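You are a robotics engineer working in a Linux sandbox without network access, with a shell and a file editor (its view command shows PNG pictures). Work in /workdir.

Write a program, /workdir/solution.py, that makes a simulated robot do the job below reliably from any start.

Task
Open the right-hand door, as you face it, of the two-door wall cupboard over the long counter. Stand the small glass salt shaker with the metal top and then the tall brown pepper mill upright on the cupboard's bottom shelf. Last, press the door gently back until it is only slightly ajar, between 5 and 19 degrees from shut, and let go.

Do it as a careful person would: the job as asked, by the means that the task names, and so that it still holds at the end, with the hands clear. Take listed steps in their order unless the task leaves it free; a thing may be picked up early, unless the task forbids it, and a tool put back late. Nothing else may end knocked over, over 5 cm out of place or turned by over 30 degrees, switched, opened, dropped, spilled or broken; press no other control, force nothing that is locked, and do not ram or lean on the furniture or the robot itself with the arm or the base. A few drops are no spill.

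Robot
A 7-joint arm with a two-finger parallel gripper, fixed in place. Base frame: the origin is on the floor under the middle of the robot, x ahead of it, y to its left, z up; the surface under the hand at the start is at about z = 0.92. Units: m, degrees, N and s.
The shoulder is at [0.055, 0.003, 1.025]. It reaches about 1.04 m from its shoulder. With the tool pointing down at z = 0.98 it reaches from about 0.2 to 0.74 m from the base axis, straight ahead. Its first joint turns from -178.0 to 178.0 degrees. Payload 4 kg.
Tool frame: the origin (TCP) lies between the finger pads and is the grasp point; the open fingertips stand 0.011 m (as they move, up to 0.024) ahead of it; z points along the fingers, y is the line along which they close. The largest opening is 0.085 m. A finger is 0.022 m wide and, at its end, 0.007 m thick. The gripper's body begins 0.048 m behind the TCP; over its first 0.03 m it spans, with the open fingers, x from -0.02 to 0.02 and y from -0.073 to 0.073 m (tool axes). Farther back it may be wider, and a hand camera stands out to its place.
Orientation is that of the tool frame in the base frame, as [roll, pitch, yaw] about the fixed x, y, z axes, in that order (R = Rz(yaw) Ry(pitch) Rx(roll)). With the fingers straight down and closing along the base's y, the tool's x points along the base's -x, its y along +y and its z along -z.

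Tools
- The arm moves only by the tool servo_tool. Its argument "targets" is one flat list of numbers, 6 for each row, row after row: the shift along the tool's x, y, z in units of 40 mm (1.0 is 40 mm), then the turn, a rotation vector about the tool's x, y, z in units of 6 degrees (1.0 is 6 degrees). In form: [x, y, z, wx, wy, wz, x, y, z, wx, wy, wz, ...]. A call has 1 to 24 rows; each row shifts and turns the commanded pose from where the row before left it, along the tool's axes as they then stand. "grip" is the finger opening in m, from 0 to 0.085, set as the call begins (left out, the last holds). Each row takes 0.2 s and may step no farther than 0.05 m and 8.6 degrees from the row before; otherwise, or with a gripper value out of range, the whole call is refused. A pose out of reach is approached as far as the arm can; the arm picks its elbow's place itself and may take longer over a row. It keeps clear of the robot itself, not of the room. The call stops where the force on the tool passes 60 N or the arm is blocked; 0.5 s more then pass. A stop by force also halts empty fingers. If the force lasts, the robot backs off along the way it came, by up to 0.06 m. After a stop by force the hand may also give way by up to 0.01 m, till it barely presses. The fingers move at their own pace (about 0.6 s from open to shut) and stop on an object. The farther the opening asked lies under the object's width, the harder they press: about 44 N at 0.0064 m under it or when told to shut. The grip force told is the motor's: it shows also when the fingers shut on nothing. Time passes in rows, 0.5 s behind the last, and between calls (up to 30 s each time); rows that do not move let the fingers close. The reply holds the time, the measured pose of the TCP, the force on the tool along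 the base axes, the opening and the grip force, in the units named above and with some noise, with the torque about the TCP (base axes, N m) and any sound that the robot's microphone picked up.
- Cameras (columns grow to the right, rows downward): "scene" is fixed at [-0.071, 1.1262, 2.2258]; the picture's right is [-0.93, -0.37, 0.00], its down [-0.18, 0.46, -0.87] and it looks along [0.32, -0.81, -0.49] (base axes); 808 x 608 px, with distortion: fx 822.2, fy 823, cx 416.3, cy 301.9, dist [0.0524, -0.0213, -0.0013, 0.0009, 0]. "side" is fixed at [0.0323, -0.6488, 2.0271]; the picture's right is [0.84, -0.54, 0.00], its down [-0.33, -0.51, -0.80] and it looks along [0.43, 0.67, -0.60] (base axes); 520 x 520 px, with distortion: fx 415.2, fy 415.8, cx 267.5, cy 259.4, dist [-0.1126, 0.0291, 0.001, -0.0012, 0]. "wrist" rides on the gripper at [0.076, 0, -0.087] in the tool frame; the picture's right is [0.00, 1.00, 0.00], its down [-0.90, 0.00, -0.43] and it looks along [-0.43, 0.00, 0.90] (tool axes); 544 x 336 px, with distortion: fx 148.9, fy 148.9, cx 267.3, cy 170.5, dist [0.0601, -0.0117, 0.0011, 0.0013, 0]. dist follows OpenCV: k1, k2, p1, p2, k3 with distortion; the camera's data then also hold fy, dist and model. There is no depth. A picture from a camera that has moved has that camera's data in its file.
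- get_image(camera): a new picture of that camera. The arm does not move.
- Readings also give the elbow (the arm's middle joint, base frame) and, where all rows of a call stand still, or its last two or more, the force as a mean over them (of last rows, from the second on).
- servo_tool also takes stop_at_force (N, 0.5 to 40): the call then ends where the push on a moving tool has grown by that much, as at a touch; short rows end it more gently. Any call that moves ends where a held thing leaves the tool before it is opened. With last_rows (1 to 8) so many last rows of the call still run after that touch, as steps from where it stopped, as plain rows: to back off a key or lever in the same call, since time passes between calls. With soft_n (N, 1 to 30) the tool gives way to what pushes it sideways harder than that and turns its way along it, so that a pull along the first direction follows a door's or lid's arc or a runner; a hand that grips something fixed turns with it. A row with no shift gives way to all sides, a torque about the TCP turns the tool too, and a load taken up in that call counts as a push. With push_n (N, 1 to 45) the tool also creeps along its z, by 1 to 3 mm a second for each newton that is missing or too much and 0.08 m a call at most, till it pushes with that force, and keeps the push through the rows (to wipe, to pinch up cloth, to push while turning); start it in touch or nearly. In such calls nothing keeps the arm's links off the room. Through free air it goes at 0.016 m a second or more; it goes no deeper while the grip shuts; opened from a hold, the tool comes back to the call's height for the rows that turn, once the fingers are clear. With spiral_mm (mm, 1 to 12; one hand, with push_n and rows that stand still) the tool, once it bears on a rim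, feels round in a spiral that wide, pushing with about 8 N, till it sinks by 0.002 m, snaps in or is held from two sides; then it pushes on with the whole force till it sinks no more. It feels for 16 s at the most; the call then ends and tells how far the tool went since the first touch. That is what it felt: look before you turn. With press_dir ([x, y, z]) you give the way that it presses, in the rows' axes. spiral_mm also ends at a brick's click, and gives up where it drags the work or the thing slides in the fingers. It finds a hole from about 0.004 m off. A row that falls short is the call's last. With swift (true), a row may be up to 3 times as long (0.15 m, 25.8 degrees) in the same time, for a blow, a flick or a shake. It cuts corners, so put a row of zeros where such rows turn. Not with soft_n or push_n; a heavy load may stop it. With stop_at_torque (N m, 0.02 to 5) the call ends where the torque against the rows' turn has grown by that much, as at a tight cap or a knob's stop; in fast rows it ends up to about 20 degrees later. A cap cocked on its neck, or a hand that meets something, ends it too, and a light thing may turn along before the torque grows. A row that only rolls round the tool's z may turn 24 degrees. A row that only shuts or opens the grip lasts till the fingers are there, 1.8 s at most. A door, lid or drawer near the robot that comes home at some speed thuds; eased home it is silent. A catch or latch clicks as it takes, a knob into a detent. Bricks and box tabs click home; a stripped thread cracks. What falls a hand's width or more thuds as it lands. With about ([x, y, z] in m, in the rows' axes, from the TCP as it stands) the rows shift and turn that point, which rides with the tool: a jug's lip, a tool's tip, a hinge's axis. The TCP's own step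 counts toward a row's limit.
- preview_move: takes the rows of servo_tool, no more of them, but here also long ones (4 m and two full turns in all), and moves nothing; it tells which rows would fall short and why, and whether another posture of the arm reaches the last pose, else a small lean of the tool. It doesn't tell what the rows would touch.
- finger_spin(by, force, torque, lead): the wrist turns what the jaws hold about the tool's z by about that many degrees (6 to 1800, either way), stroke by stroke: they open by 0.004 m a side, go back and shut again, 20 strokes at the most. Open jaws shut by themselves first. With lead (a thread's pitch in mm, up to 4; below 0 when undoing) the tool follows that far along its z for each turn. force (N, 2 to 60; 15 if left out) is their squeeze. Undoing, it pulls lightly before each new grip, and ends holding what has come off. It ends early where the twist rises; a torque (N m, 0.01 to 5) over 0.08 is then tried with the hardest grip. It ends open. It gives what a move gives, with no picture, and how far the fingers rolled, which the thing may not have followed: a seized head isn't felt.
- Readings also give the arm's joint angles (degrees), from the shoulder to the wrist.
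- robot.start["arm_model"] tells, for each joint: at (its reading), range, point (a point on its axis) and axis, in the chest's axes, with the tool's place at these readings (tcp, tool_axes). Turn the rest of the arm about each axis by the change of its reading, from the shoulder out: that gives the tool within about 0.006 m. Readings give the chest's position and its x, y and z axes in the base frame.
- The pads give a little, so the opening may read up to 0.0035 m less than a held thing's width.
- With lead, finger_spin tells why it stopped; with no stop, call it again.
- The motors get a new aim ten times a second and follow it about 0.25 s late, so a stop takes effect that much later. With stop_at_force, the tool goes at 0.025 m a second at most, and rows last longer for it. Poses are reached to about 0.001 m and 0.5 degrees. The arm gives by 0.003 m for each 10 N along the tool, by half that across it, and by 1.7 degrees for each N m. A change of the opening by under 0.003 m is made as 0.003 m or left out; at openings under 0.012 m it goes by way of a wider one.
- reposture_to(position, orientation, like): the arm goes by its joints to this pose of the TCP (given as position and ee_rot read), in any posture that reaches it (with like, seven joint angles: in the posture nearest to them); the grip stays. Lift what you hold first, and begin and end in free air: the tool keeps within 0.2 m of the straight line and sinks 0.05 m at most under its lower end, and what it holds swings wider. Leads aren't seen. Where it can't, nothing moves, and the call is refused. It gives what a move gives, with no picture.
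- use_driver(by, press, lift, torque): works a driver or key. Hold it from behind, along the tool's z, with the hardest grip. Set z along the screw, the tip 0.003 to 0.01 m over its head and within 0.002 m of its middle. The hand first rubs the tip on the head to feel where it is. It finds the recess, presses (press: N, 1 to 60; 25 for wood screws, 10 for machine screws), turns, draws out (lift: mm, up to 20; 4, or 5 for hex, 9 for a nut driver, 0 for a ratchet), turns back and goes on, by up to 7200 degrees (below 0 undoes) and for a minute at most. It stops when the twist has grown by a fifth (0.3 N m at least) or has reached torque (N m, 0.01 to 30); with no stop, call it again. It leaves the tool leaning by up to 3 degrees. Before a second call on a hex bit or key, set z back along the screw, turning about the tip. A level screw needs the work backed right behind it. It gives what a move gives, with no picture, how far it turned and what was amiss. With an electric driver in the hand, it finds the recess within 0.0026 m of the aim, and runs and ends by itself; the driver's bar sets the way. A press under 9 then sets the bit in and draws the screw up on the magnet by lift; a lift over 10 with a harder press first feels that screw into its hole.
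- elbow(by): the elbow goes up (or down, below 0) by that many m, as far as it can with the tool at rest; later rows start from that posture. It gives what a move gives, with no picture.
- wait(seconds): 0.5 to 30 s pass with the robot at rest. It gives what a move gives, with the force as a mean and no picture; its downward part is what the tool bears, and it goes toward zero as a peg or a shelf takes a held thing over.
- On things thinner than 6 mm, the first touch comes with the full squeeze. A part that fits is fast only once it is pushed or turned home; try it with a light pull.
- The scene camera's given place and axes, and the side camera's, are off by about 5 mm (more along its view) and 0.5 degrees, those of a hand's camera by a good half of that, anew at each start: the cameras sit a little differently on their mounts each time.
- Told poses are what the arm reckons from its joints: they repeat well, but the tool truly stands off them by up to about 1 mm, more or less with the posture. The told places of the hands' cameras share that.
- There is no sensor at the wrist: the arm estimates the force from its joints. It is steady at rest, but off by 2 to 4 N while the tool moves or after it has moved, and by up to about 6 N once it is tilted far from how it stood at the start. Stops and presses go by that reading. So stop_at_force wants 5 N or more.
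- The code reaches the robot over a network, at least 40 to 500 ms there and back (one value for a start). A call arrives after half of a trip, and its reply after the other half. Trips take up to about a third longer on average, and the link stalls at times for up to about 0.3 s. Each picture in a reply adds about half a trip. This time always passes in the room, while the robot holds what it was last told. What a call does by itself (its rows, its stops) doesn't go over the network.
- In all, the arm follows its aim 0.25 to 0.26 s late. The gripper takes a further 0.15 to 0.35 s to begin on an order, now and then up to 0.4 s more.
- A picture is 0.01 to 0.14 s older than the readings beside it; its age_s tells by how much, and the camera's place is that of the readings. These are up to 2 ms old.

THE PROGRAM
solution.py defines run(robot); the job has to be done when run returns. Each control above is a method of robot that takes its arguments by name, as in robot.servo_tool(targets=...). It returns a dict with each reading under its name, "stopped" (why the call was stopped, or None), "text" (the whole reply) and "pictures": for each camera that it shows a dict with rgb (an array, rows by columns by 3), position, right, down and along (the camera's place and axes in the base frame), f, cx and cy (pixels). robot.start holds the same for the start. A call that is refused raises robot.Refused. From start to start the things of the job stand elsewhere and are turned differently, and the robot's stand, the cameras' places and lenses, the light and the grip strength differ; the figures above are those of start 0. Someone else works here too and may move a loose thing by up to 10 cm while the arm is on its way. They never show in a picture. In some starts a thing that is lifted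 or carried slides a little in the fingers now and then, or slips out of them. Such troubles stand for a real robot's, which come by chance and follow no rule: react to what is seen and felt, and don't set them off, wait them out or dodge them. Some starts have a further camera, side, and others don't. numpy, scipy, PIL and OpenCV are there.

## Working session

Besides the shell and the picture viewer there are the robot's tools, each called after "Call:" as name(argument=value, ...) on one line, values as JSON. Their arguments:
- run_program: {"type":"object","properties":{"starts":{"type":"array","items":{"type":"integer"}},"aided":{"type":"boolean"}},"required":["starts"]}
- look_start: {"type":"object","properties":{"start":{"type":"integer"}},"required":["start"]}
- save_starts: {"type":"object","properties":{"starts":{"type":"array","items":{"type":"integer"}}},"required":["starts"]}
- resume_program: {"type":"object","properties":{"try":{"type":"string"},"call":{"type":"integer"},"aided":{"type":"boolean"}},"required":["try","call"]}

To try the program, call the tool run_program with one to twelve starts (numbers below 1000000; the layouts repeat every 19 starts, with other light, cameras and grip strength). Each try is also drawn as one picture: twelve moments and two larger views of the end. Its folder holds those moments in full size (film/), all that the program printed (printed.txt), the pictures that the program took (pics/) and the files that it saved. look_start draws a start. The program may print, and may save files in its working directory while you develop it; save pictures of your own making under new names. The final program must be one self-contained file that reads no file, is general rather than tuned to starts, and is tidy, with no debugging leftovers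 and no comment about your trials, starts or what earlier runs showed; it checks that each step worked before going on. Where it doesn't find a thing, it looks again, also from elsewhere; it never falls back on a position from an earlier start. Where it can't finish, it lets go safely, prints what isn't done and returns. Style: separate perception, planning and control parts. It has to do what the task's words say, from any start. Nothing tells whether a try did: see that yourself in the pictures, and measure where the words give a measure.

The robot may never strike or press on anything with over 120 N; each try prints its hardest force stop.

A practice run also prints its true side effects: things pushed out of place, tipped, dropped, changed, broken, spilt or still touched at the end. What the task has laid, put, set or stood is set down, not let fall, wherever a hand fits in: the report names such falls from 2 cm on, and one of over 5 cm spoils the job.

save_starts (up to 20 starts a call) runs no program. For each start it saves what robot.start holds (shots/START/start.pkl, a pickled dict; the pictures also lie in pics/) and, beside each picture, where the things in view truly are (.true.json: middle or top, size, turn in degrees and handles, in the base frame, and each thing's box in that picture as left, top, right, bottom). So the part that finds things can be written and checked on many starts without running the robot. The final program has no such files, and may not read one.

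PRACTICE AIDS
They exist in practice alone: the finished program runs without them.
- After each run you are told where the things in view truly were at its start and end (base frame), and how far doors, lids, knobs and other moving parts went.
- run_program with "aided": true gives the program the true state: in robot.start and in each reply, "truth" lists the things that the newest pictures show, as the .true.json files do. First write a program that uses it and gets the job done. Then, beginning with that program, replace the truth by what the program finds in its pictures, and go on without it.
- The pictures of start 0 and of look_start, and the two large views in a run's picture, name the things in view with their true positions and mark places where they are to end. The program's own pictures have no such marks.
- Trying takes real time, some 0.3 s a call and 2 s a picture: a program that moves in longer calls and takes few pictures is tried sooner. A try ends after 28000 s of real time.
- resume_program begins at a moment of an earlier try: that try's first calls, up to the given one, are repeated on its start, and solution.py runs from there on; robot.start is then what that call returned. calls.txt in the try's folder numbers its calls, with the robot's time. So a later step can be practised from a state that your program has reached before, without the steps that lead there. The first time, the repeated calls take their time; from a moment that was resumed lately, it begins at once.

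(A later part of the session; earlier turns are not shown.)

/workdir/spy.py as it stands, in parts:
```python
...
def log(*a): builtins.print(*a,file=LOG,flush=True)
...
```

Call:
run_program(starts=[52,53], aided=true)

```text
start 52: the program ran to its end; ended at 212 s after 87 calls; force stops 0; side effects: none; picture: runs/010_start52/film.png
truly, at the start (base frame, m): right pantry cupboard door middle [0.627, 0.001, 1.818], turned to 0.0 degrees (shut 0.0, open 108.0); salt shaker middle [0.223, -0.01, 0.964], turned 97.0 degrees; pepper mill middle [0.265, -0.131, 1.01], turned 5.0 degrees; kitchen scale tare button middle [0.491, 0.087, 0.939], slid to -0.0 (shut 0.0, open 0.002); stoneware mixing bowl middle [0.59, -0.1, 0.977], turned -90.0 degrees; kitchen scale middle [0.575, 0.145, 0.929], turned -88.0 degrees; trivet middle [0.55, -0.35, 0.929], turned -82.0 degrees; serving spoon middle [0.61, 0.278, 0.931], turned 2.0 degrees; pepper top middle [0.522, 0.378, 0.944], turned -90.0 degrees
truly, at the end (base frame, m): right pantry cupboard door middle [0.591, -0.001, 1.818], turned to 10.3 degrees (shut 0.0, open 108.0); salt shaker middle [0.683, 0.081, 1.522], turned -173.0 degrees; pepper mill middle [0.719, -0.031, 1.568], turned -34.0 degrees
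truly, parts that move: right pantry cupboard door turns from 0 (shut) to 108 (open) degrees: 0 at the start, 0 to 100.9 on the way, 10.3 at the end; kitchen scale tare button slides from 0 (shut) to 2 (open) mm: -0 at the start, -0 to -0 on the way, -0 at the end; left pantry cupboard door turns from 0 (shut) to 108 (open) degrees: 0 at the start, 0 to 0 on the way, 0 at the end
Done: both are on the shelf and the door is ajar.

start 53: the program ran to its end; ended at 320 s after 120 calls; force stops 0; side effects: none; picture: runs/010_start53/film.png
truly, at the start (base frame, m): right pantry cupboard door middle [0.677, 0.051, 1.818], turned to 0.0 degrees (shut 0.0, open 108.0); salt shaker middle [0.327, 0.204, 0.964], turned 171.0 degrees; pepper mill middle [0.323, -0.091, 1.01], turned -108.0 degrees; kitchen scale tare button middle [0.541, 0.137, 0.939], slid to -0.0 (shut 0.0, open 0.002); stoneware mixing bowl middle [0.64, -0.05, 0.977], turned -90.0 degrees; kitchen scale middle [0.625, 0.195, 0.929], turned -88.0 degrees; serving spoon middle [0.66, 0.328, 0.931], turned 2.0 degrees; pepper top middle [0.572, 0.428, 0.944], turned -90.0 degrees; trivet middle [0.6, -0.3, 0.929], turned -82.0 degrees; hollowed pepper middle [0.68, 0.435, 0.961], turned -53.0 degrees; lid middle [0.918, 0.092, 1.014], turned -86.0 degrees; dial middle [0.775, -0.23, 0.968], turned to 0.0 degrees (shut 0.0, open 355.0); lid middle [0.91, -0.068, 1.051], turned -98.0 degrees
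truly, at the end (base frame, m): right pantry cupboard door middle [0.635, 0.048, 1.818], turned to 12.0 degrees (shut 0.0, open 108.0); salt shaker middle [0.773, 0.175, 1.522], turned 107.0 degrees; pepper mill middle [0.756, 0.054, 1.568], turned -159.0 degrees
truly, parts that move: right pantry cupboard door turns from 0 (shut) to 108 (open) degrees: 0 at the start, 0 to 99.8 on the way, 12 at the end; kitchen scale tare button slides from 0 (shut) to 2 (open) mm: -0 at the start, -0 to -0 on the way, -0 at the end; dial turns from 0 (shut) to 355 (open) degrees: 0 at the start, 0 to 0 on the way, 0 at the end; left pantry cupboard door turns from 0 (shut) to 108 (open) degrees: 0 at the start, 0 to 0 on the way, 0 at the end
Trouble: the item slipped out of the fingers.
Trouble: the item slipped out of the fingers.
Done: both are on the shelf and the door is ajar.
```

```bash
cd /workdir && grep -v ' pic ' runs/010_start53/log.txt | cut -c1-220 | sed -n '18,200p'; grep '^\*' runs/010_start52/log.txt | cut -c1-220
```

```text
  13 servo t43 pull_door r8  [0.3059, -0.1208, 1.5497] F [4.8, 2.0, 0.0] g 0.0112 26.9 [  52  -56   49   88  138  -54 -119]  
  14 servo t46 pull_door r8  [0.3182, -0.2468, 1.5496] F [1.6, 2.4, -3.7] g 0.0116 26.7 [  71  -59   62   58  146  -80 -127]  
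  15 servo t49 set_gap r4 {'grip': 0.032} [0.3182, -0.2466, 1.5485] F [1.3, 2.3, 0.8] g 0.032 0.0 [  71  -59   62   58  146  -80 -127]  
  16 servo t51 pull_door r6  [0.2671, -0.3208, 1.5511] F [1.5, 2.1, 0.2] g 0.032 0.1 [  76  -59   66   36  147  -97 -135]  
* door 99.8 m0.88 n3 true 99.8 0.0s
  20 servo t55 set_gap r4 {'grip': 0.085} [0.2669, -0.3207, 1.5512] F [1.4, 1.8, -0.1] g 0.0852 0.0 [  76  -59   66   36  147  -97 -135]  
* locate sup0.44 close0.04 salt [0.323 0.198 0.964] up true ([0.327, 0.204, 0.964], 0) 0.2s
* locate sup1.03 close0.00 pepp [ 0.315 -0.092  1.01 ] up true ([0.323, -0.091, 1.01], 0) 0.2s
* handling dip 14 Pick c4.0 L2 E1 [1.952 0.046 0.123 0.641 0.   ] | Place c8.6 L2 E0 [0.062 0.319 0.464 0.001] 6.3s
  24 servo t66 travel r12  [0.3577, -0.2283, 1.2414] F [0.4, 1.5, -1.1] g 0.0852 0.0 [ 48 -73  75 113 153 -48 -91]  
  25 elbow t69 travel r0 {'by': 0.189} [0.3585, -0.2279, 1.242] F [1.1, 2.0, 0.6] g 0.0852 0.0 [ 47 -43 107 112 120 -78 -59]  
  26 servo t73 travel r16  [0.367, 0.0869, 1.1608] F [0.8, 1.6, 0.2] g 0.0852 0.1 [111 -33 103  90 160 -95 -77]  
* locate sup0.71 close0.54 salt [0.323 0.202 0.964] up true ([0.327, 0.204, 0.964], 0) 0.3s
* locate sup0.76 close0.02 pepp [ 0.313 -0.093  1.01 ] up true ([0.323, -0.091, 1.01], 0) 0.3s
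  30 servo t78 grip_item r13  [0.3455, 0.1468, 0.9917] F [1.4, 1.7, 0.5] g 0.0852 0.0 [120 -61 116 114 162 -66 -60]  
* standing m0.70 salt [0.326 0.203 0.964] up true ([0.327, 0.204, 0.964], 0) 0.0s
  32 servo t82 grip_item r10 {'stop_at_force': 10} [0.3264, 0.2031, 0.9725] F [1.1, 1.3, 2.1] g 0.0852 0.1 [126 -63 116 120 159 -55 -57]  
  33 servo t85 grip_item r4 {'grip': 0.0} [0.3264, 0.203, 0.9727] F [1.3, 1.2, 1.8] g 0.0372 26.7 [126 -63 116 120 159 -55 -57]  
  34 servo t87 grip_item r15  [0.3615, 0.2026, 1.091] F [1.9, 2.4, 1.1] g 0.0 21.2 [124 -51 107 109 151 -68 -69] stopped in row 10: the held thing left the tool; the commanded pose is 
PRINT Trouble: the item slipped out of the fingers.
  35 servo t90 set_gap r4 {'grip': 0.085} [0.3616, 0.2027, 1.091] F [1.8, 2.4, 1.3] g 0.0852 0.1 [124 -52 107 109 151 -68 -69]  
  36 wait t92 note_loss r0 {'seconds': 2.0} [0.3615, 0.2027, 1.091] F [1.6, 2.5, 1.3] g 0.0852 0.0 [124 -52 107 109 151 -68 -69]  
* locate sup0.63 close0.50 salt [0.391 0.26  0.938] lie56 true ([0.394, 0.263, 0.939], 93) 3.0s
* locate sup0.49 close0.00 pepp [ 0.315 -0.092  1.01 ] up true ([0.323, -0.091, 1.01], 0) 0.2s
* handling dip 8 Pick c5.9 L3 E0 [0.975 0.    0.123 1.556 0.012] | Place c10.3 L2 E0 [0.098 0.32  0.382 0.   ] 8.1s
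  40 servo t107 travel r7  [0.3873, 0.253, 1.2594] F [1.7, 0.1, -0.4] g 0.0852 0.1 [  80  -11   63   90  146  -75 -111]  
* review n1 5.9 -> None 0.0s
* review n250 5.9 -> Pick c4.2 L2 E0 [0.975 0.    0.128 1.537 0.012] 0.1s
  41 servo t109 travel r4  [0.4312, 0.2894, 1.2119] F [1.5, 0.5, 0.5] g 0.0852 0.1 [  78    6   62   82  149  -78 -125]  
  42 servo t111 travel r6  [0.4094, 0.2886, 1.1469] F [0.5, 1.2, 0.4] g 0.0852 0.1 [  76   25   64   68  156  -98 -143]  
* review n1 3.9 -> None 0.0s
* review n250 3.9 -> Pick c3.6 L1 E0 [0.975 0.    0.128 1.546 0.013] 0.1s
* locate sup0.80 close0.67 salt [0.392 0.261 0.938] lie52 true ([0.394, 0.263, 0.939], 93) 1.5s
* locate sup0.66 close0.30 pepp [ 0.315 -0.096  1.01 ] up true ([0.323, -0.091, 1.01], 0) 0.2s
* review n1 3.6 -> None 0.0s
* review n250 3.6 -> Pick c3.7 L1 E0 [0.916 0.    0.13  1.538 0.018] 0.1s
  46 servo t115 travel r1  [0.4123, 0.2871, 1.1422] F [1.3, 0.0, 0.2] g 0.0852 0.2 [  76   25   65   68  156  -98 -145]  
  47 servo t117 set_gap r4 {'grip': 0.07} [0.4127, 0.2874, 1.1426] F [1.3, 0.2, 0.4] g 0.07 0.0 [  76   25   65   68  156  -98 -145]  
  48 servo t120 grip_item r10  [0.4035, 0.2781, 1.0089] F [0.0, 0.4, 0.9] g 0.07 0.1 [  74   37   61   79  154  -91 -142]  
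* lying m0.71 salt [0.392 0.261 0.938] lie53 true ([0.394, 0.263, 0.939], 93) 0.1s
  50 servo t124 grip_item r10 {'stop_at_force': 10} [0.3959, 0.2688, 0.947] F [1.4, -0.2, -0.6] g 0.07 0.1 [  75   40   60   88  152  -81 -138]  
  51 servo t126 grip_item r4 {'grip': 0.0} [0.3963, 0.2689, 0.9468] F [1.2, 0.2, -0.1] g 0.038 26.0 [  75   40   60   88  152  -82 -138]  
  52 servo t130 grip_item r14  [0.3966, 0.2686, 1.1391] F [0.5, 0.3, 1.2] g 0.0272 0.1 [  70   32   63   60  157 -112 -144] stopped in row 14: the held thing left the tool; the commanded pose is thud
PRINT Trouble: the item slipped out of the fingers.
  53 servo t133 set_gap r4 {'grip': 0.085} [0.3967, 0.2686, 1.1391] F [0.5, 0.0, 1.1] g 0.0852 0.0 [  70   32   63   60  157 -112 -144]  
  54 wait t135 note_loss r0 {'seconds': 2.0} [0.3967, 0.2686, 1.1391] F [0.5, 0.2, 1.2] g 0.0852 0.1 [  70   32   63   60  157 -112 -144]  
* locate sup0.84 close0.73 salt [0.331 0.203 0.938] lie46 true ([0.336, 0.208, 0.939], 93) 3.2s
* locate sup0.48 close0.19 pepp [ 0.316 -0.097  1.01 ] up true ([0.323, -0.091, 1.01], 0) 0.3s
* handling dip 8 Pick c4.5 L1 E0 [0.798 0.034 0.144 1.683 0.   ] | Place c9.1 L3 E0 [0.099 0.32  0.388 0.   ] 7.4s
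  58 servo t149 travel r2  [0.3562, 0.2296, 1.1603] F [-0.3, 1.2, 0.5] g 0.0852 0.0 [  83   20   70   72  163 -105 -152]  
* locate sup0.80 close0.68 salt [0.332 0.206 0.938] lie47 true ([0.336, 0.208, 0.939], 93) 1.5s
* locate sup0.93 close0.06 pepp [ 0.315 -0.09   1.01 ] up true ([0.323, -0.091, 1.01], 0) 0.3s
  62 servo t154 set_gap r4 {'grip': 0.07} [0.3567, 0.2292, 1.1602] F [-0.4, 1.1, 0.6] g 0.0704 0.0 [  83   21   70   72  163 -106 -152]  
  63 servo t157 grip_item r12  [0.3458, 0.2195, 1.0091] F [1.0, 0.3, 0.4] g 0.0704 0.0 [  85   29   70   95  159  -86 -144]  
* lying m0.75 salt [0.335 0.207 0.938] lie48 true ([0.336, 0.208, 0.939], 93) 0.1s
  65 servo t161 grip_item r10 {'stop_at_force': 10} [0.3403, 0.2114, 0.947] F [0.7, 2.2, 0.0] g 0.0704 0.0 [  83   33   68  103  156  -76 -140]  
  66 servo t164 grip_item r4 {'grip': 0.0} [0.3402, 0.2113, 0.947] F [0.7, 2.1, 0.3] g 0.038 26.3 [  83   33   68  103  156  -76 -140]  
  67 servo t167 grip_item r14  [0.3713, 0.2121, 1.1568] F [-0.4, 1.2, -0.8] g 0.038 26.1 [  77   27   72   68  162 -111 -143]  
  68 servo t173 travel r24  [0.6291, 0.2783, 1.321] F [1.8, 1.3, -1.6] g 0.038 26.6 [ 39  21  56  77  92 -78 -95]  
  69 servo t175 travel r6  [0.5609, 0.2302, 1.3622] F [2.6, 1.4, -1.2] g 0.038 26.0 [  51    4   58   85  109  -66 -102]  
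  70 servo t178 travel r14  [0.5987, 0.1028, 1.5549] F [1.4, 0.7, -0.5] g 0.038 25.9 [  43   -5   40   65  153  -42 -153]  
* held drop 0.0464 m0.18 was 0.0520 true (np.float64(0.0489), 1) 0.0s
  72 servo t187 put r24 {'stop_at_force': 10} [0.7531, 0.1668, 1.5446] F [1.8, 1.2, -2.2] g 0.038 25.2 [  28   22   47   38  124  -50 -151]  
  73 servo t188 put r2 {'stop_at_force': 10} [0.7665, 0.1727, 1.5428] F [0.7, 0.4, -1.3] g 0.038 25.7 [  26   25   47   34  123  -51 -152]  
  74 wait t189 put r0 {'seconds': 0.5} [0.7664, 0.1727, 1.5428] F [1.2, 0.6, -1.1] g 0.038 26.3 [  26   25   47   34  123  -51 -152]  
  75 servo t194 put r24 {'stop_at_force': 6} [0.7654, 0.1721, 1.5276] F [1.0, 1.1, 0.7] g 0.038 26.1 [  28   23   46   40  123  -47 -148] stopped in row 21: the force on the tool changed by as much as was ask 
  76 servo t196 set_gap r4 {'grip': 0.06} [0.7653, 0.1721, 1.5276] F [1.7, 1.0, -0.1] g 0.0608 0.0 [  28   23   46   41  123  -47 -148]  
  77 servo t202 put r24  [0.5992, 0.1039, 1.5529] F [1.3, 1.5, -1.2] g 0.0608 0.1 [  46   -5   42   65  154  -42 -154]  
* standing m0.22 salt [0.765 0.172 1.522] up true ([0.773, 0.175, 1.522], 0) 0.0s
  79 servo t204 set_gap r4 {'grip': 0.085} [0.5994, 0.104, 1.553] F [1.5, 1.4, -1.0] g 0.0852 0.1 [  46   -5   42   65  154  -42 -154]  
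* locate sup1.04 close0.00 pepp [ 0.325 -0.09   1.01 ] up true ([0.323, -0.091, 1.01], 0) 0.3s
* handling dip 2 Pick c3.1 L4 E3 [1.013 0.045 0.125 0.357 0.   ] | Place c6.7 L2 E0 [0.1   0.207 0.182 0.   ] 5.9s
  83 servo t214 travel r8  [0.5466, 0.1047, 1.3474] F [0.7, 0.8, -0.3] g 0.0852 0.1 [  76  -32   49  118  140    7 -116]  
  84 servo t216 travel r1  [0.5472, 0.1036, 1.3486] F [1.9, 1.7, -0.2] g 0.0852 0.0 [  76  -32   49  117  139    6 -116]  
  85 elbow t217 travel r0 {'by': -0.008} [0.5471, 0.1041, 1.3482] F [1.6, 1.5, -0.5] g 0.0852 0.0 [  76  -32   49  118  136    7 -112]  
  86 servo t218 travel r1  [0.5471, 0.1048, 1.348] F [1.6, 0.9, -0.6] g 0.0852 0.1 [  76  -32   49  117  136    6 -112]  
  87 elbow t221 travel r0 {'by': -0.07} [0.547, 0.1047, 1.3478] F [1.3, 0.9, -0.7] g 0.0852 0.1 [ 99 -48  46 117 105  33 -70]  
  88 servo t225 travel r16  [0.2589, -0.1968, 1.1606] F [2.1, 0.9, -1.1] g 0.0852 0.0 [ 82 -98  20  94  32 104  20]  
  89 elbow t228 travel r0 {'by': 0.21} [0.2596, -0.1967, 1.1605] F [1.7, 0.6, -0.2] g 0.0852 0.1 [ 53 -70  70  95  -1  89  72]  
* locate sup1.58 close0.84 pepp [ 0.322 -0.09   1.01 ] up true ([0.323, -0.091, 1.01], 0) 0.3s
  93 servo t233 grip_item r13  [0.2899, -0.142, 1.0118] F [2.3, 1.4, 0.4] g 0.0852 0.0 [ 54 -96  87 116   8  70  83]  
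* standing m0.80 pepp [ 0.324 -0.089  1.01 ] up true ([0.323, -0.091, 1.01], 0) 0.0s
  95 servo t237 grip_item r9 {'stop_at_force': 10} [0.3239, -0.0892, 1.0055] F [1.5, 1.7, -0.1] g 0.0852 0.0 [ 58 -97  88 124  10  57  82]  
  96 servo t239 grip_item r4 {'grip': 0.0} [0.3238, -0.0895, 1.0055] F [1.3, 1.5, -0.3] g 0.0484 26.5 [ 58 -97  88 124  10  57  82]  
  97 servo t243 grip_item r15  [0.3684, -0.0897, 1.2158] F [2.4, -0.6, -1.4] g 0.0476 25.4 [ 66 -76  66 111  -9  56  69]  
  98 servo t246 travel r13  [0.4603, -0.0093, 1.4117] F [0.9, 0.9, -2.7] g 0.0472 23.7 [ 42 -39  35 111 -25  19  46]  
  99 servo t250 travel r13  [0.599, 0.0297, 1.581] F [1.6, 0.9, -1.6] g 0.0472 24.2 [ 24  -7  24  68 -20  33  20]  
* held drop 0.0954 m0.20 was 0.0850 true (np.float64(0.095), 0) 0.0s
* review n250 2.0 -> Place c2.5 L1 E0 [0.09  0.203 0.21  0.   ] 0.1s
  101 servo t251 travel r1  [0.5983, 0.0232, 1.5912] F [1.1, 2.0, -2.1] g 0.0472 23.7 [ 25  -6  29  65 -26  37  26]  
  102 servo t258 put r24 {'stop_at_force': 10} [0.745, 0.0513, 1.5843] F [0.5, 2.4, -1.5] g 0.0468 23.2 [ 16  16  33  44 -46  39  30]  
  103 servo t260 put r2 {'stop_at_force': 10} [0.7579, 0.0536, 1.5824] F [0.9, 1.8, -2.2] g 0.0468 22.9 [ 15  18  32  41 -47  40  29]  
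  104 wait t261 put r0 {'seconds': 0.5} [0.7575, 0.0536, 1.5827] F [1.1, 1.6, -2.2] g 0.0468 23.1 [ 15  18  32  42 -47  40  29]  
  105 servo t264 put r24 {'stop_at_force': 6} [0.7571, 0.0537, 1.5768] F [1.9, 0.9, 0.4] g 0.0468 23.3 [ 16  18  32  44 -47  38  30] stopped in row 12: the force on the tool changed by as much as was ask 
  106 wait t265 put r0 {'seconds': 0.5} [0.7572, 0.0537, 1.5767] F [1.4, 1.0, -0.3] g 0.0468 23.1 [ 16  18  32  44 -47  38  30]  
  107 servo t267 put r24 {'stop_at_force': 6} [0.7574, 0.0539, 1.5767] F [1.1, 0.4, 0.6] g 0.0468 22.8 [ 15  18  32  43 -47  39  30] stopped in row 7: the force on the tool changed by as much as was aske 
  108 servo t269 set_gap r4 {'grip': 0.07} [0.7573, 0.0539, 1.5768] F [1.1, 0.8, -0.1] g 0.07 0.0 [ 15  18  32  44 -47  39  30]  
  109 servo t275 put r23  [0.5983, 0.0223, 1.5937] F [1.8, 1.8, -0.9] g 0.07 0.0 [ 22  -6  27  64 -27  37  26]  
* standing m0.45 pepp [0.757 0.054 1.568] up true ([0.756, 0.054, 1.568], 0) 0.0s
  111 servo t278 set_gap r4 {'grip': 0.0} [0.5978, 0.022, 1.5937] F [1.9, 1.9, -1.2] g 0.0 22.1 [ 22  -6  27  64 -27  37  26]  
* plan Press c2.6 L3 E0 [ 0.266 -0.415  0.027 -0.506] 3.0s
  112 servo t285 travel r17  [0.1952, 0.1101, 1.3123] F [3.6, 0.1, 0.5] g 0.0 21.7 [ 32 -54  17 110 -24  70  38]  
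  113 servo t289 travel r19  [0.659, -0.1659, 1.1871] F [2.6, 1.0, 0.1] g 0.0 22.4 [ 96 -66  88  86  -6  38  73]  
  114 servo t293 travel r14  [0.4198, -0.2874, 1.4844] F [0.8, 2.2, 0.3] g 0.0 21.6 [101 -71  64  39 -29  93  52]  
  115 servo t300 leave_ajar r24 {'stop_at_force': 25} [0.4005, -0.1307, 1.4851] F [1.7, 2.1, 0.7] g 0.0 22.2 [ 82 -71  56  90 -36  50  72]  
  116 servo t308 leave_ajar r24 {'stop_at_force': 25} [0.4577, 0.02, 1.4853] F [0.3, 1.7, 0.6] g 0.0 21.7 [ 95 -68  38 119 -37 -18  87]  
  117 servo t315 leave_ajar r23 {'stop_at_force': 25} [0.5862, 0.1086, 1.4856] F [1.0, 2.2, 0.7] g 0.0 21.8 [125 -51  57 116 -19 -62  81]  
  118 servo t317 leave_ajar r6  [0.5044, 0.0912, 1.4854] F [1.1, 1.9, 1.9] g 0.0 21.5 [114 -48  43 125 -29 -67  82]  
* plan View c0.4 L1 E0 [ 0.119 -0.349  0.327] 0.5s
  119 servo t320 travel r7  [0.3635, 0.2171, 1.4884] F [0.5, 1.1, 0.8] g 0.0 21.8 [114 -20  18 116 -64 -94  84]  
* door 11.0 m0.35 n1 true 12.0 0.0s
PRINT Done: both are on the shelf and the door is ajar.
real 352 s
* kitchen ('err', array([7.6, 1.2, 0.4])) m0.89 2.2s
* locate sup0.87 close0.58 salt [ 0.233 -0.009  0.964] up true ([0.223, -0.01, 0.964], 0) 0.5s
* locate sup1.29 close0.72 pepp [ 0.265 -0.131  1.01 ] up true ([0.265, -0.131, 1.01], 0) 0.5s
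* plan View c3.8 L2 E1 [ 0.507 -0.354  0.323] 3.0s
* refined ('err', array([-0.1,  0.9,  0.3])) m0.33 0.3s
* plan Pull c1.4 L3 E0 [ 1.745  0.275 -0.733 -0.518] 2.1s
* refined ('err', array([5. , 2.7, 0.4])) m0.32 0.1s
* door 99.2 m0.89 n3 true 100.6 0.0s
* locate sup0.63 close0.00 salt [ 0.22  -0.008  0.964] up true ([0.223, -0.01, 0.964], 0) 0.2s
* locate sup0.76 close0.00 pepp [ 0.261 -0.131  1.01 ] up true ([0.265, -0.131, 1.01], 0) 0.2s
* handling dip 22 Pick c4.9 L4 E1 [-1.745  0.093  0.091  0.593  0.   ] | Place c12.3 L2 E0 [ 0.061  0.275 -0.187  0.042] 8.9s
* locate sup0.42 close0.51 salt [ 0.224 -0.005  0.964] up true ([0.223, -0.01, 0.964], 0) 0.2s
* locate sup0.90 close0.78 pepp [ 0.264 -0.126  1.01 ] up true ([0.265, -0.131, 1.01], 0) 0.2s
* standing m0.70 salt [ 0.224 -0.011  0.964] up true ([0.223, -0.01, 0.964], 0) 0.0s
* held drop 0.0495 m0.22 was 0.0520 true (np.float64(0.0526), 3) 0.0s
* standing m0.35 salt [0.684 0.082 1.522] up true ([0.683, 0.081, 1.522], 0) 0.0s
* locate sup0.93 close0.00 pepp [ 0.261 -0.131  1.01 ] up true ([0.265, -0.131, 1.01], 0) 0.2s
* handling dip -3 Pick c3.1 L5 E0 [0.715 0.066 0.114 0.47  0.   ] | Place c6.3 L1 E0 [0.1   0.163 0.071 0.   ] 4.9s
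* locate sup1.39 close0.78 pepp [ 0.267 -0.127  1.01 ] up true ([0.265, -0.131, 1.01], 0) 0.3s
* standing m0.82 pepp [ 0.269 -0.127  1.01 ] up true ([0.265, -0.131, 1.01], 0) 0.0s
* review n1 3.2 -> None 0.0s
* review n250 3.2 -> Place c2.1 L1 E0 [0.1   0.163 0.048 0.002] 0.1s
* held drop 0.0852 m0.21 was 0.0850 true (np.float64(0.0862), 1) 0.0s
* standing m0.46 pepp [ 0.725 -0.028  1.568] up true ([0.719, -0.031, 1.568], 0) 0.0s
* plan Press c1.9 L3 E0 [ 0.255 -0.597  0.028 -0.504] 2.7s
* plan View c0.7 L1 E0 [ 0.536 -0.352  0.328] 0.7s
* door 11.0 m0.25 n1 true 10.3 0.0s
```

View /workdir/runs/010_start53/film.png

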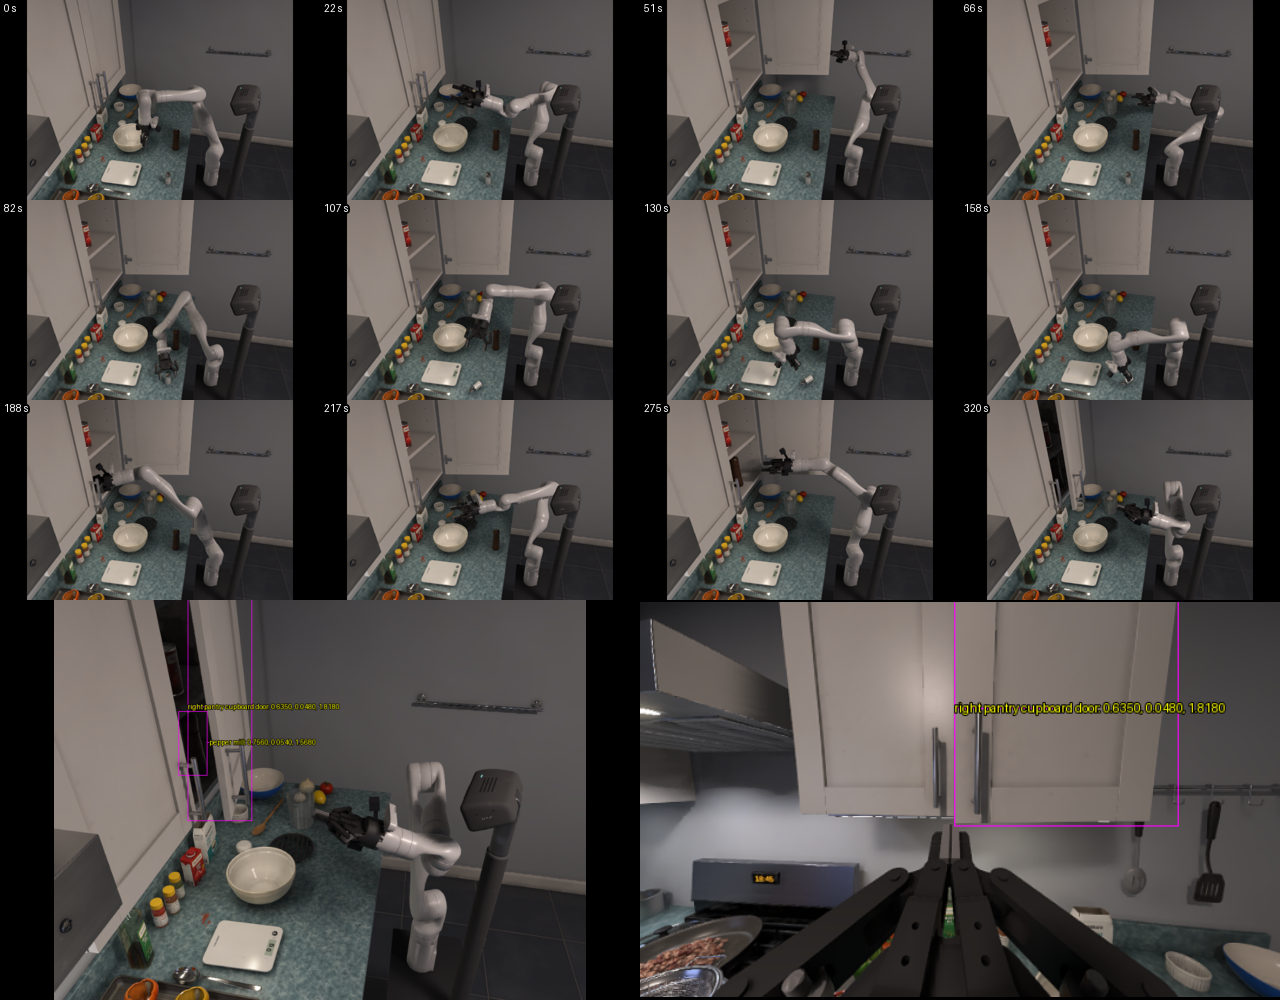

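```bash
cd /workdir && cat > sm.sh <<'E'
#!/bin/bash
# compact summary of the logs of one batch
for d in runs/$1_start*; do echo "== $d $(tail -1 $d/log.txt)"; grep -E '^\*|PRINT|FORCED|REFUSED|Error|stopped' $d/log.txt | grep -vE 'review n1|review n250.*-> [A-Z][a-z]+ c|changed by as much as was ask.*XX' | grep -vE "${2:-^$}" | sed -E 's/np\.float64//g; s/\(.err., array//; s/ [0-9.]+s$//' | cut -c1-${3:-150}; done
E
chmod +x sm.sh
```

```text
(no output)
```

Call:
run_program(starts=[54,55,56,57,58,59,61,62], aided=true)

```text
start 54: the program ran to its end; ended at 330 s after 116 calls; force stops 0; side effects: none; picture: runs/011_start54/film.png
truly, at the start (base frame, m): right pantry cupboard door middle [0.577, 0.151, 1.818], turned to 0.0 degrees (shut 0.0, open 108.0); salt shaker middle [0.239, -0.065, 0.964], turned 172.0 degrees; pepper mill middle [0.187, -0.137, 1.01], turned 91.0 degrees; stoneware mixing bowl middle [0.54, 0.05, 0.977], turned -90.0 degrees; trivet middle [0.5, -0.2, 0.929], turned -82.0 degrees; kitchen scale tare button middle [0.441, 0.237, 0.939], slid to -0.0 (shut 0.0, open 0.002); dial middle [0.675, -0.13, 0.968], turned to 0.0 degrees (shut 0.0, open 355.0); kitchen timer middle [0.675, -0.13, 0.937], turned -105.0 degrees; measuring jug middle [0.5, -0.4, 0.992], turned -104.0 degrees; lid middle [0.767, -0.06, 1.051], turned -98.0 degrees; tomato puree carton middle [0.767, -0.06, 0.986], turned -98.0 degrees; kitchen scale middle [0.525, 0.295, 0.929], turned -88.0 degrees; lid middle [0.787, 0.035, 1.014], turned -74.0 degrees; lid middle [0.775, 0.1, 1.014], turned -86.0 degrees
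truly, at the end (base frame, m): right pantry cupboard door middle [0.536, 0.148, 1.818], turned to 11.7 degrees (shut 0.0, open 108.0); pepper mill middle [0.66, 0.13, 1.568], turned 55.0 degrees
truly, parts that move: right pantry cupboard door turns from 0 (shut) to 108 (open) degrees: 0 at the start, 0 to 99.8 on the way, 11.7 at the end; kitchen scale tare button slides from 0 (shut) to 2 (open) mm: -0 at the start, -0 to -0 on the way, -0 at the end; dial turns from 0 (shut) to 355 (open) degrees: 0 at the start, 0 to 0 on the way, 0 at the end; left pantry cupboard door turns from 0 (shut) to 108 (open) degrees: 0 at the start, 0 to 0 on the way, 0 at the end
Done: both are on the shelf and the door is ajar.

start 55: the program ran to its end; ended at 200 s after 81 calls; force stops 0; side effects: none; picture: runs/011_start55/film.png
truly, at the start (base frame, m): right pantry cupboard door middle [0.627, -0.099, 1.818], turned to 0.0 degrees (shut 0.0, open 108.0); salt shaker middle [0.298, -0.245, 0.964], turned -106.0 degrees; pepper mill middle [0.3, -0.489, 1.01], turned 58.0 degrees; kitchen scale tare button middle [0.491, -0.013, 0.939], slid to -0.0 (shut 0.0, open 0.002); stoneware mixing bowl middle [0.59, -0.2, 0.977], turned -90.0 degrees; kitchen scale middle [0.575, 0.045, 0.929], turned -88.0 degrees; serving spoon middle [0.61, 0.178, 0.931], turned 2.0 degrees; lid middle [0.88, -0.135, 1.014], turned -98.0 degrees; lid middle [0.868, -0.195, 1.014], turned -86.0 degrees; dial middle [0.725, -0.38, 0.968], turned to 0.0 degrees (shut 0.0, open 355.0); trivet middle [0.55, -0.45, 0.929], turned -82.0 degrees; pepper top middle [0.522, 0.278, 0.944], turned -90.0 degrees; kitchen timer middle [0.725, -0.38, 0.937], turned -105.0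 degrees; spice jar middle [0.88, -0.135, 0.97], turned -98.0 degrees; spice jar middle [0.868, -0.195, 0.97], turned -86.0 degrees; hollowed pepper middle [0.63, 0.285, 0.961], turned -53.0 degrees
truly, at the end (base frame, m): right pantry cupboard door middle [0.588, -0.101, 1.818], turned to 11.1 degrees (shut 0.0, open 108.0); pepper mill middle [0.724, -0.17, 1.568], turned 70.0 degrees
truly, parts that move: right pantry cupboard door turns from 0 (shut) to 108 (open) degrees: 0 at the start, 0 to 92.2 on the way, 11.1 at the end; kitchen scale tare button slides from 0 (shut) to 2 (open) mm: -0 at the start, -0 to -0 on the way, -0 at the end; dial turns from 0 (shut) to 355 (open) degrees: 0 at the start, 0 to 0 on the way, 0 at the end; left pantry cupboard door turns from 0 (shut) to 108 (open) degrees: 0 at the start, 0 to 0 on the way, 0 at the end
Done: both are on the shelf and the door is ajar.

start 56: the program ran to its end; ended at 194 s after 77 calls; force stops 0; side effects: none; picture: runs/011_start56/film.png
truly, at the start (base frame, m): right pantry cupboard door middle [0.655, 0.373, 1.818], turned to 0.0 degrees (shut 0.0, open 108.0); salt shaker middle [0.549, -0.011, 0.964], turned 70.0 degrees; pepper mill middle [0.506, 0.075, 1.01], turned 82.0 degrees; kitchen scale tare button middle [0.498, 0.338, 0.939], slid to -0.0 (shut 0.0, open 0.002)
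truly, at the end (base frame, m): right pantry cupboard door middle [0.63, 0.345, 1.818], turned to 10.7 degrees (shut 0.0, open 108.0); pepper mill middle [0.71, 0.43, 1.568], turned 69.0 degrees
truly, parts that move: right pantry cupboard door turns from 0 (shut) to 108 (open) degrees: 0 at the start, 0 to 88.9 on the way, 10.7 at the end; kitchen scale tare button slides from 0 (shut) to 2 (open) mm: -0 at the start, -0 to -0 on the way, -0 at the end; left pantry cupboard door turns from 0 (shut) to 108 (open) degrees: 0 at the start, 0 to 0 on the way, 0 at the end; dial turns from 0 (shut) to 355 (open) degrees: 0 at the start, 0 to 0 on the way, 0 at the end
Done: both are on the shelf and the door is ajar.

start 57: the program ran to its end; ended at 217 s after 76 calls; force stops 0; side effects: none; picture: runs/011_start57/film.png
truly, at the start (base frame, m): right pantry cupboard door middle [0.727, -0.099, 1.818], turned to 0.0 degrees (shut 0.0, open 108.0); salt shaker middle [0.493, -0.118, 0.964], turned -49.0 degrees; pepper mill middle [0.324, -0.163, 1.01], turned -75.0 degrees; kitchen scale tare button middle [0.591, -0.013, 0.939], slid to -0.0 (shut 0.0, open 0.002); kitchen scale middle [0.675, 0.045, 0.929], turned -88.0 degrees; stoneware mixing bowl middle [0.69, -0.2, 0.977], turned -90.0 degrees
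truly, at the end (base frame, m): right pantry cupboard door middle [0.69, -0.101, 1.818], turned to 10.6 degrees (shut 0.0, open 108.0); pepper mill middle [0.812, -0.084, 1.568], turned -112.0 degrees
truly, parts that move: right pantry cupboard door turns from 0 (shut) to 108 (open) degrees: 0 at the start, 0 to 91.9 on the way, 10.6 at the end; kitchen scale tare button slides from 0 (shut) to 2 (open) mm: -0 at the start, -0 to -0 on the way, -0 at the end; left pantry cupboard door turns from 0 (shut) to 108 (open) degrees: 0 at the start, 0 to 0 on the way, 0 at the end; dial turns from 0 (shut) to 355 (open) degrees: 0 at the start, 0 to 0 on the way, 0 at the end
Done: both are on the shelf and the door is ajar.

start 58: the program ran to its end; ended at 198 s after 80 calls; force stops 0; side effects: none; picture: runs/011_start58/film.png
truly, at the start (base frame, m): right pantry cupboard door middle [0.727, 0.101, 1.818], turned to 0.0 degrees (shut 0.0, open 108.0); salt shaker middle [0.372, 0.076, 0.964], turned 103.0 degrees; pepper mill middle [0.518, -0.065, 1.01], turned 76.0 degrees; stoneware mixing bowl middle [0.69, 0.0, 0.977], turned -90.0 degrees; trivet middle [0.65, -0.25, 0.929], turned -82.0 degrees; kitchen scale tare button middle [0.591, 0.187, 0.939], slid to -0.0 (shut 0.0, open 0.002); dial middle [0.825, -0.18, 0.968], turned to 0.0 degrees (shut 0.0, open 355.0); measuring jug middle [0.65, -0.45, 0.992], turned -104.0 degrees; kitchen timer middle [0.825, -0.18, 0.937], turned -105.0 degrees
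truly, at the end (base frame, m): right pantry cupboard door middle [0.688, 0.099, 1.818], turned to 11.2 degrees (shut 0.0, open 108.0); salt shaker middle [0.787, 0.214, 1.522], turned 39.0 degrees; pepper mill middle [0.808, 0.037, 1.568], turned 37.0 degrees
truly, parts that move: right pantry cupboard door turns from 0 (shut) to 108 (open) degrees: 0 at the start, 0 to 100 on the way, 11.2 at the end; kitchen scale tare button slides from 0 (shut) to 2 (open) mm: -0 at the start, -0 to -0 on the way, -0 at the end; dial turns from 0 (shut) to 355 (open) degrees: 0 at the start, 0 to 0 on the way, 0 at the end; left pantry cupboard door turns from 0 (shut) to 108 (open) degrees: 0 at the start, 0 to 0 on the way, 0 at the end
Done: both are on the shelf and the door is ajar.

start 59: the program ran to its end; ended at 218 s after 80 calls; force stops 0; side effects: none; picture: runs/011_start59/film.png
truly, at the start (base frame, m): right pantry cupboard door middle [0.727, 0.101, 1.818], turned to 0.0 degrees (shut 0.0, open 108.0); salt shaker middle [0.45, 0.102, 0.964], turned -72.0 degrees; pepper mill middle [0.469, -0.156, 1.01], turned -174.0 degrees; kitchen scale tare button middle [0.591, 0.187, 0.939], slid to -0.0 (shut 0.0, open 0.002); stoneware mixing bowl middle [0.69, 0.0, 0.977], turned -90.0 degrees; kitchen scale middle [0.675, 0.245, 0.929], turned -88.0 degrees; trivet middle [0.65, -0.25, 0.929], turned -82.0 degrees; dial middle [0.825, -0.18, 0.968], turned to 0.0 degrees (shut 0.0, open 355.0)
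truly, at the end (base frame, m): right pantry cupboard door middle [0.686, 0.098, 1.818], turned to 11.7 degrees (shut 0.0, open 108.0); salt shaker middle [0.79, 0.225, 1.522], turned -125.0 degrees; pepper mill middle [0.77, 0.038, 1.568], turned 152.0 degrees
truly, parts that move: right pantry cupboard door turns from 0 (shut) to 108 (open) degrees: 0 at the start, 0 to 96.8 on the way, 11.7 at the end; kitchen scale tare button slides from 0 (shut) to 2 (open) mm: -0 at the start, -0 to -0 on the way, -0 at the end; dial turns from 0 (shut) to 355 (open) degrees: 0 at the start, 0 to 0 on the way, 0 at the end; left pantry cupboard door turns from 0 (shut) to 108 (open) degrees: 0 at the start, 0 to 0 on the way, 0 at the end
Done: both are on the shelf and the door is ajar.

start 61: the program ran to its end; ended at 225 s after 80 calls; force stops 0; side effects: none; picture: runs/011_start61/film.png
truly, at the start (base frame, m): right pantry cupboard door middle [0.677, 0.051, 1.818], turned to 0.0 degrees (shut 0.0, open 108.0); salt shaker middle [0.372, 0.289, 0.964], turned -80.0 degrees; pepper mill middle [0.271, -0.044, 1.01], turned 48.0 degrees; kitchen scale tare button middle [0.541, 0.137, 0.939], slid to -0.0 (shut 0.0, open 0.002); kitchen scale middle [0.625, 0.195, 0.929], turned -88.0 degrees; stoneware mixing bowl middle [0.64, -0.05, 0.977], turned -90.0 degrees; serving spoon middle [0.66, 0.328, 0.931], turned 2.0 degrees; pepper top middle [0.572, 0.428, 0.944], turned -90.0 degrees; hollowed pepper middle [0.68, 0.435, 0.961], turned -53.0 degrees; lid middle [0.91, -0.01, 1.051], turned -98.0 degrees; lid middle [0.918, 0.15, 1.014], turned -86.0 degrees
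truly, at the end (base frame, m): right pantry cupboard door middle [0.637, 0.048, 1.818], turned to 11.5 degrees (shut 0.0, open 108.0); salt shaker middle [0.737, 0.173, 1.522], turned -159.0 degrees; pepper mill middle [0.766, 0.002, 1.568], turned -3.0 degrees
truly, parts that move: right pantry cupboard door turns from 0 (shut) to 108 (open) degrees: 0 at the start, 0 to 99.9 on the way, 11.5 at the end; kitchen scale tare button slides from 0 (shut) to 2 (open) mm: -0 at the start, -0 to -0 on the way, -0 at the end; left pantry cupboard door turns from 0 (shut) to 108 (open) degrees: 0 at the start, 0 to 0 on the way, 0 at the end; second prep unit drawer slides from 0 (shut) to 595 (open) mm: 0 at the start, 0 to 0 on the way, 0 at the end
Done: both are on the shelf and the door is ajar.

start 62: the program ran to its end; ended at 21 s after 6 calls; force stops 0; side effects: none; picture: runs/011_start62/film.png
truly, at the start (base frame, m): right pantry cupboard door middle [0.627, 0.201, 1.818], turned to 0.0 degrees (shut 0.0, open 108.0); salt shaker middle [0.252, 0.12, 0.964], turned 116.0 degrees; pepper mill middle [0.226, 0.015, 1.01], turned -74.0 degrees; trivet middle [0.55, -0.15, 0.929], turned -82.0 degrees; stoneware mixing bowl middle [0.59, 0.1, 0.977], turned -90.0 degrees; measuring jug middle [0.55, -0.35, 0.992], turned -104.0 degrees; dial middle [0.725, -0.08, 0.968], turned to 0.0 degrees (shut 0.0, open 355.0); kitchen scale tare button middle [0.491, 0.287, 0.939], slid to -0.0 (shut 0.0, open 0.002); kitchen timer middle [0.725, -0.08, 0.937], turned -105.0 degrees
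truly, at the end (base frame, m): right pantry cupboard door middle [0.627, 0.201, 1.818], turned to 0.0 degrees (shut 0.0, open 108.0); salt shaker middle [0.252, 0.12, 0.964], turned 116.0 degrees; pepper mill middle [0.226, 0.015, 1.01], turned -74.0 degrees; pantry cupboard light button middle [0.683, 0.75, 1.446], slid to -0.0 (shut 0.0, open 0.002)
truly, parts that move: right pantry cupboard door turns from 0 (shut) to 108 (open) degrees: 0 at the start, 0 to 0 on the way, 0 at the end; dial turns from 0 (shut) to 355 (open) degrees: 0 at the start, 0 to 0 on the way, 0 at the end; kitchen scale tare button slides from 0 (shut) to 2 (open) mm: -0 at the start, -0 to -0 on the way, -0 at the end; pantry cupboard light button slides from 0 (shut) to 2 (open) mm: -0 at the start, -0 to -0 on the way, -0 at the end
Trouble: the arm finds no clear way.
Trouble: the arm finds no clear way.
Trouble: the arm finds no clear way.
Trouble: the arm finds no clear way.
Stopped, as the arm finds no clear way. Not done: open the door; stand the salt shaker on the shelf; stand the pepper mill on the shelf; press the door back till it is ajar.
```

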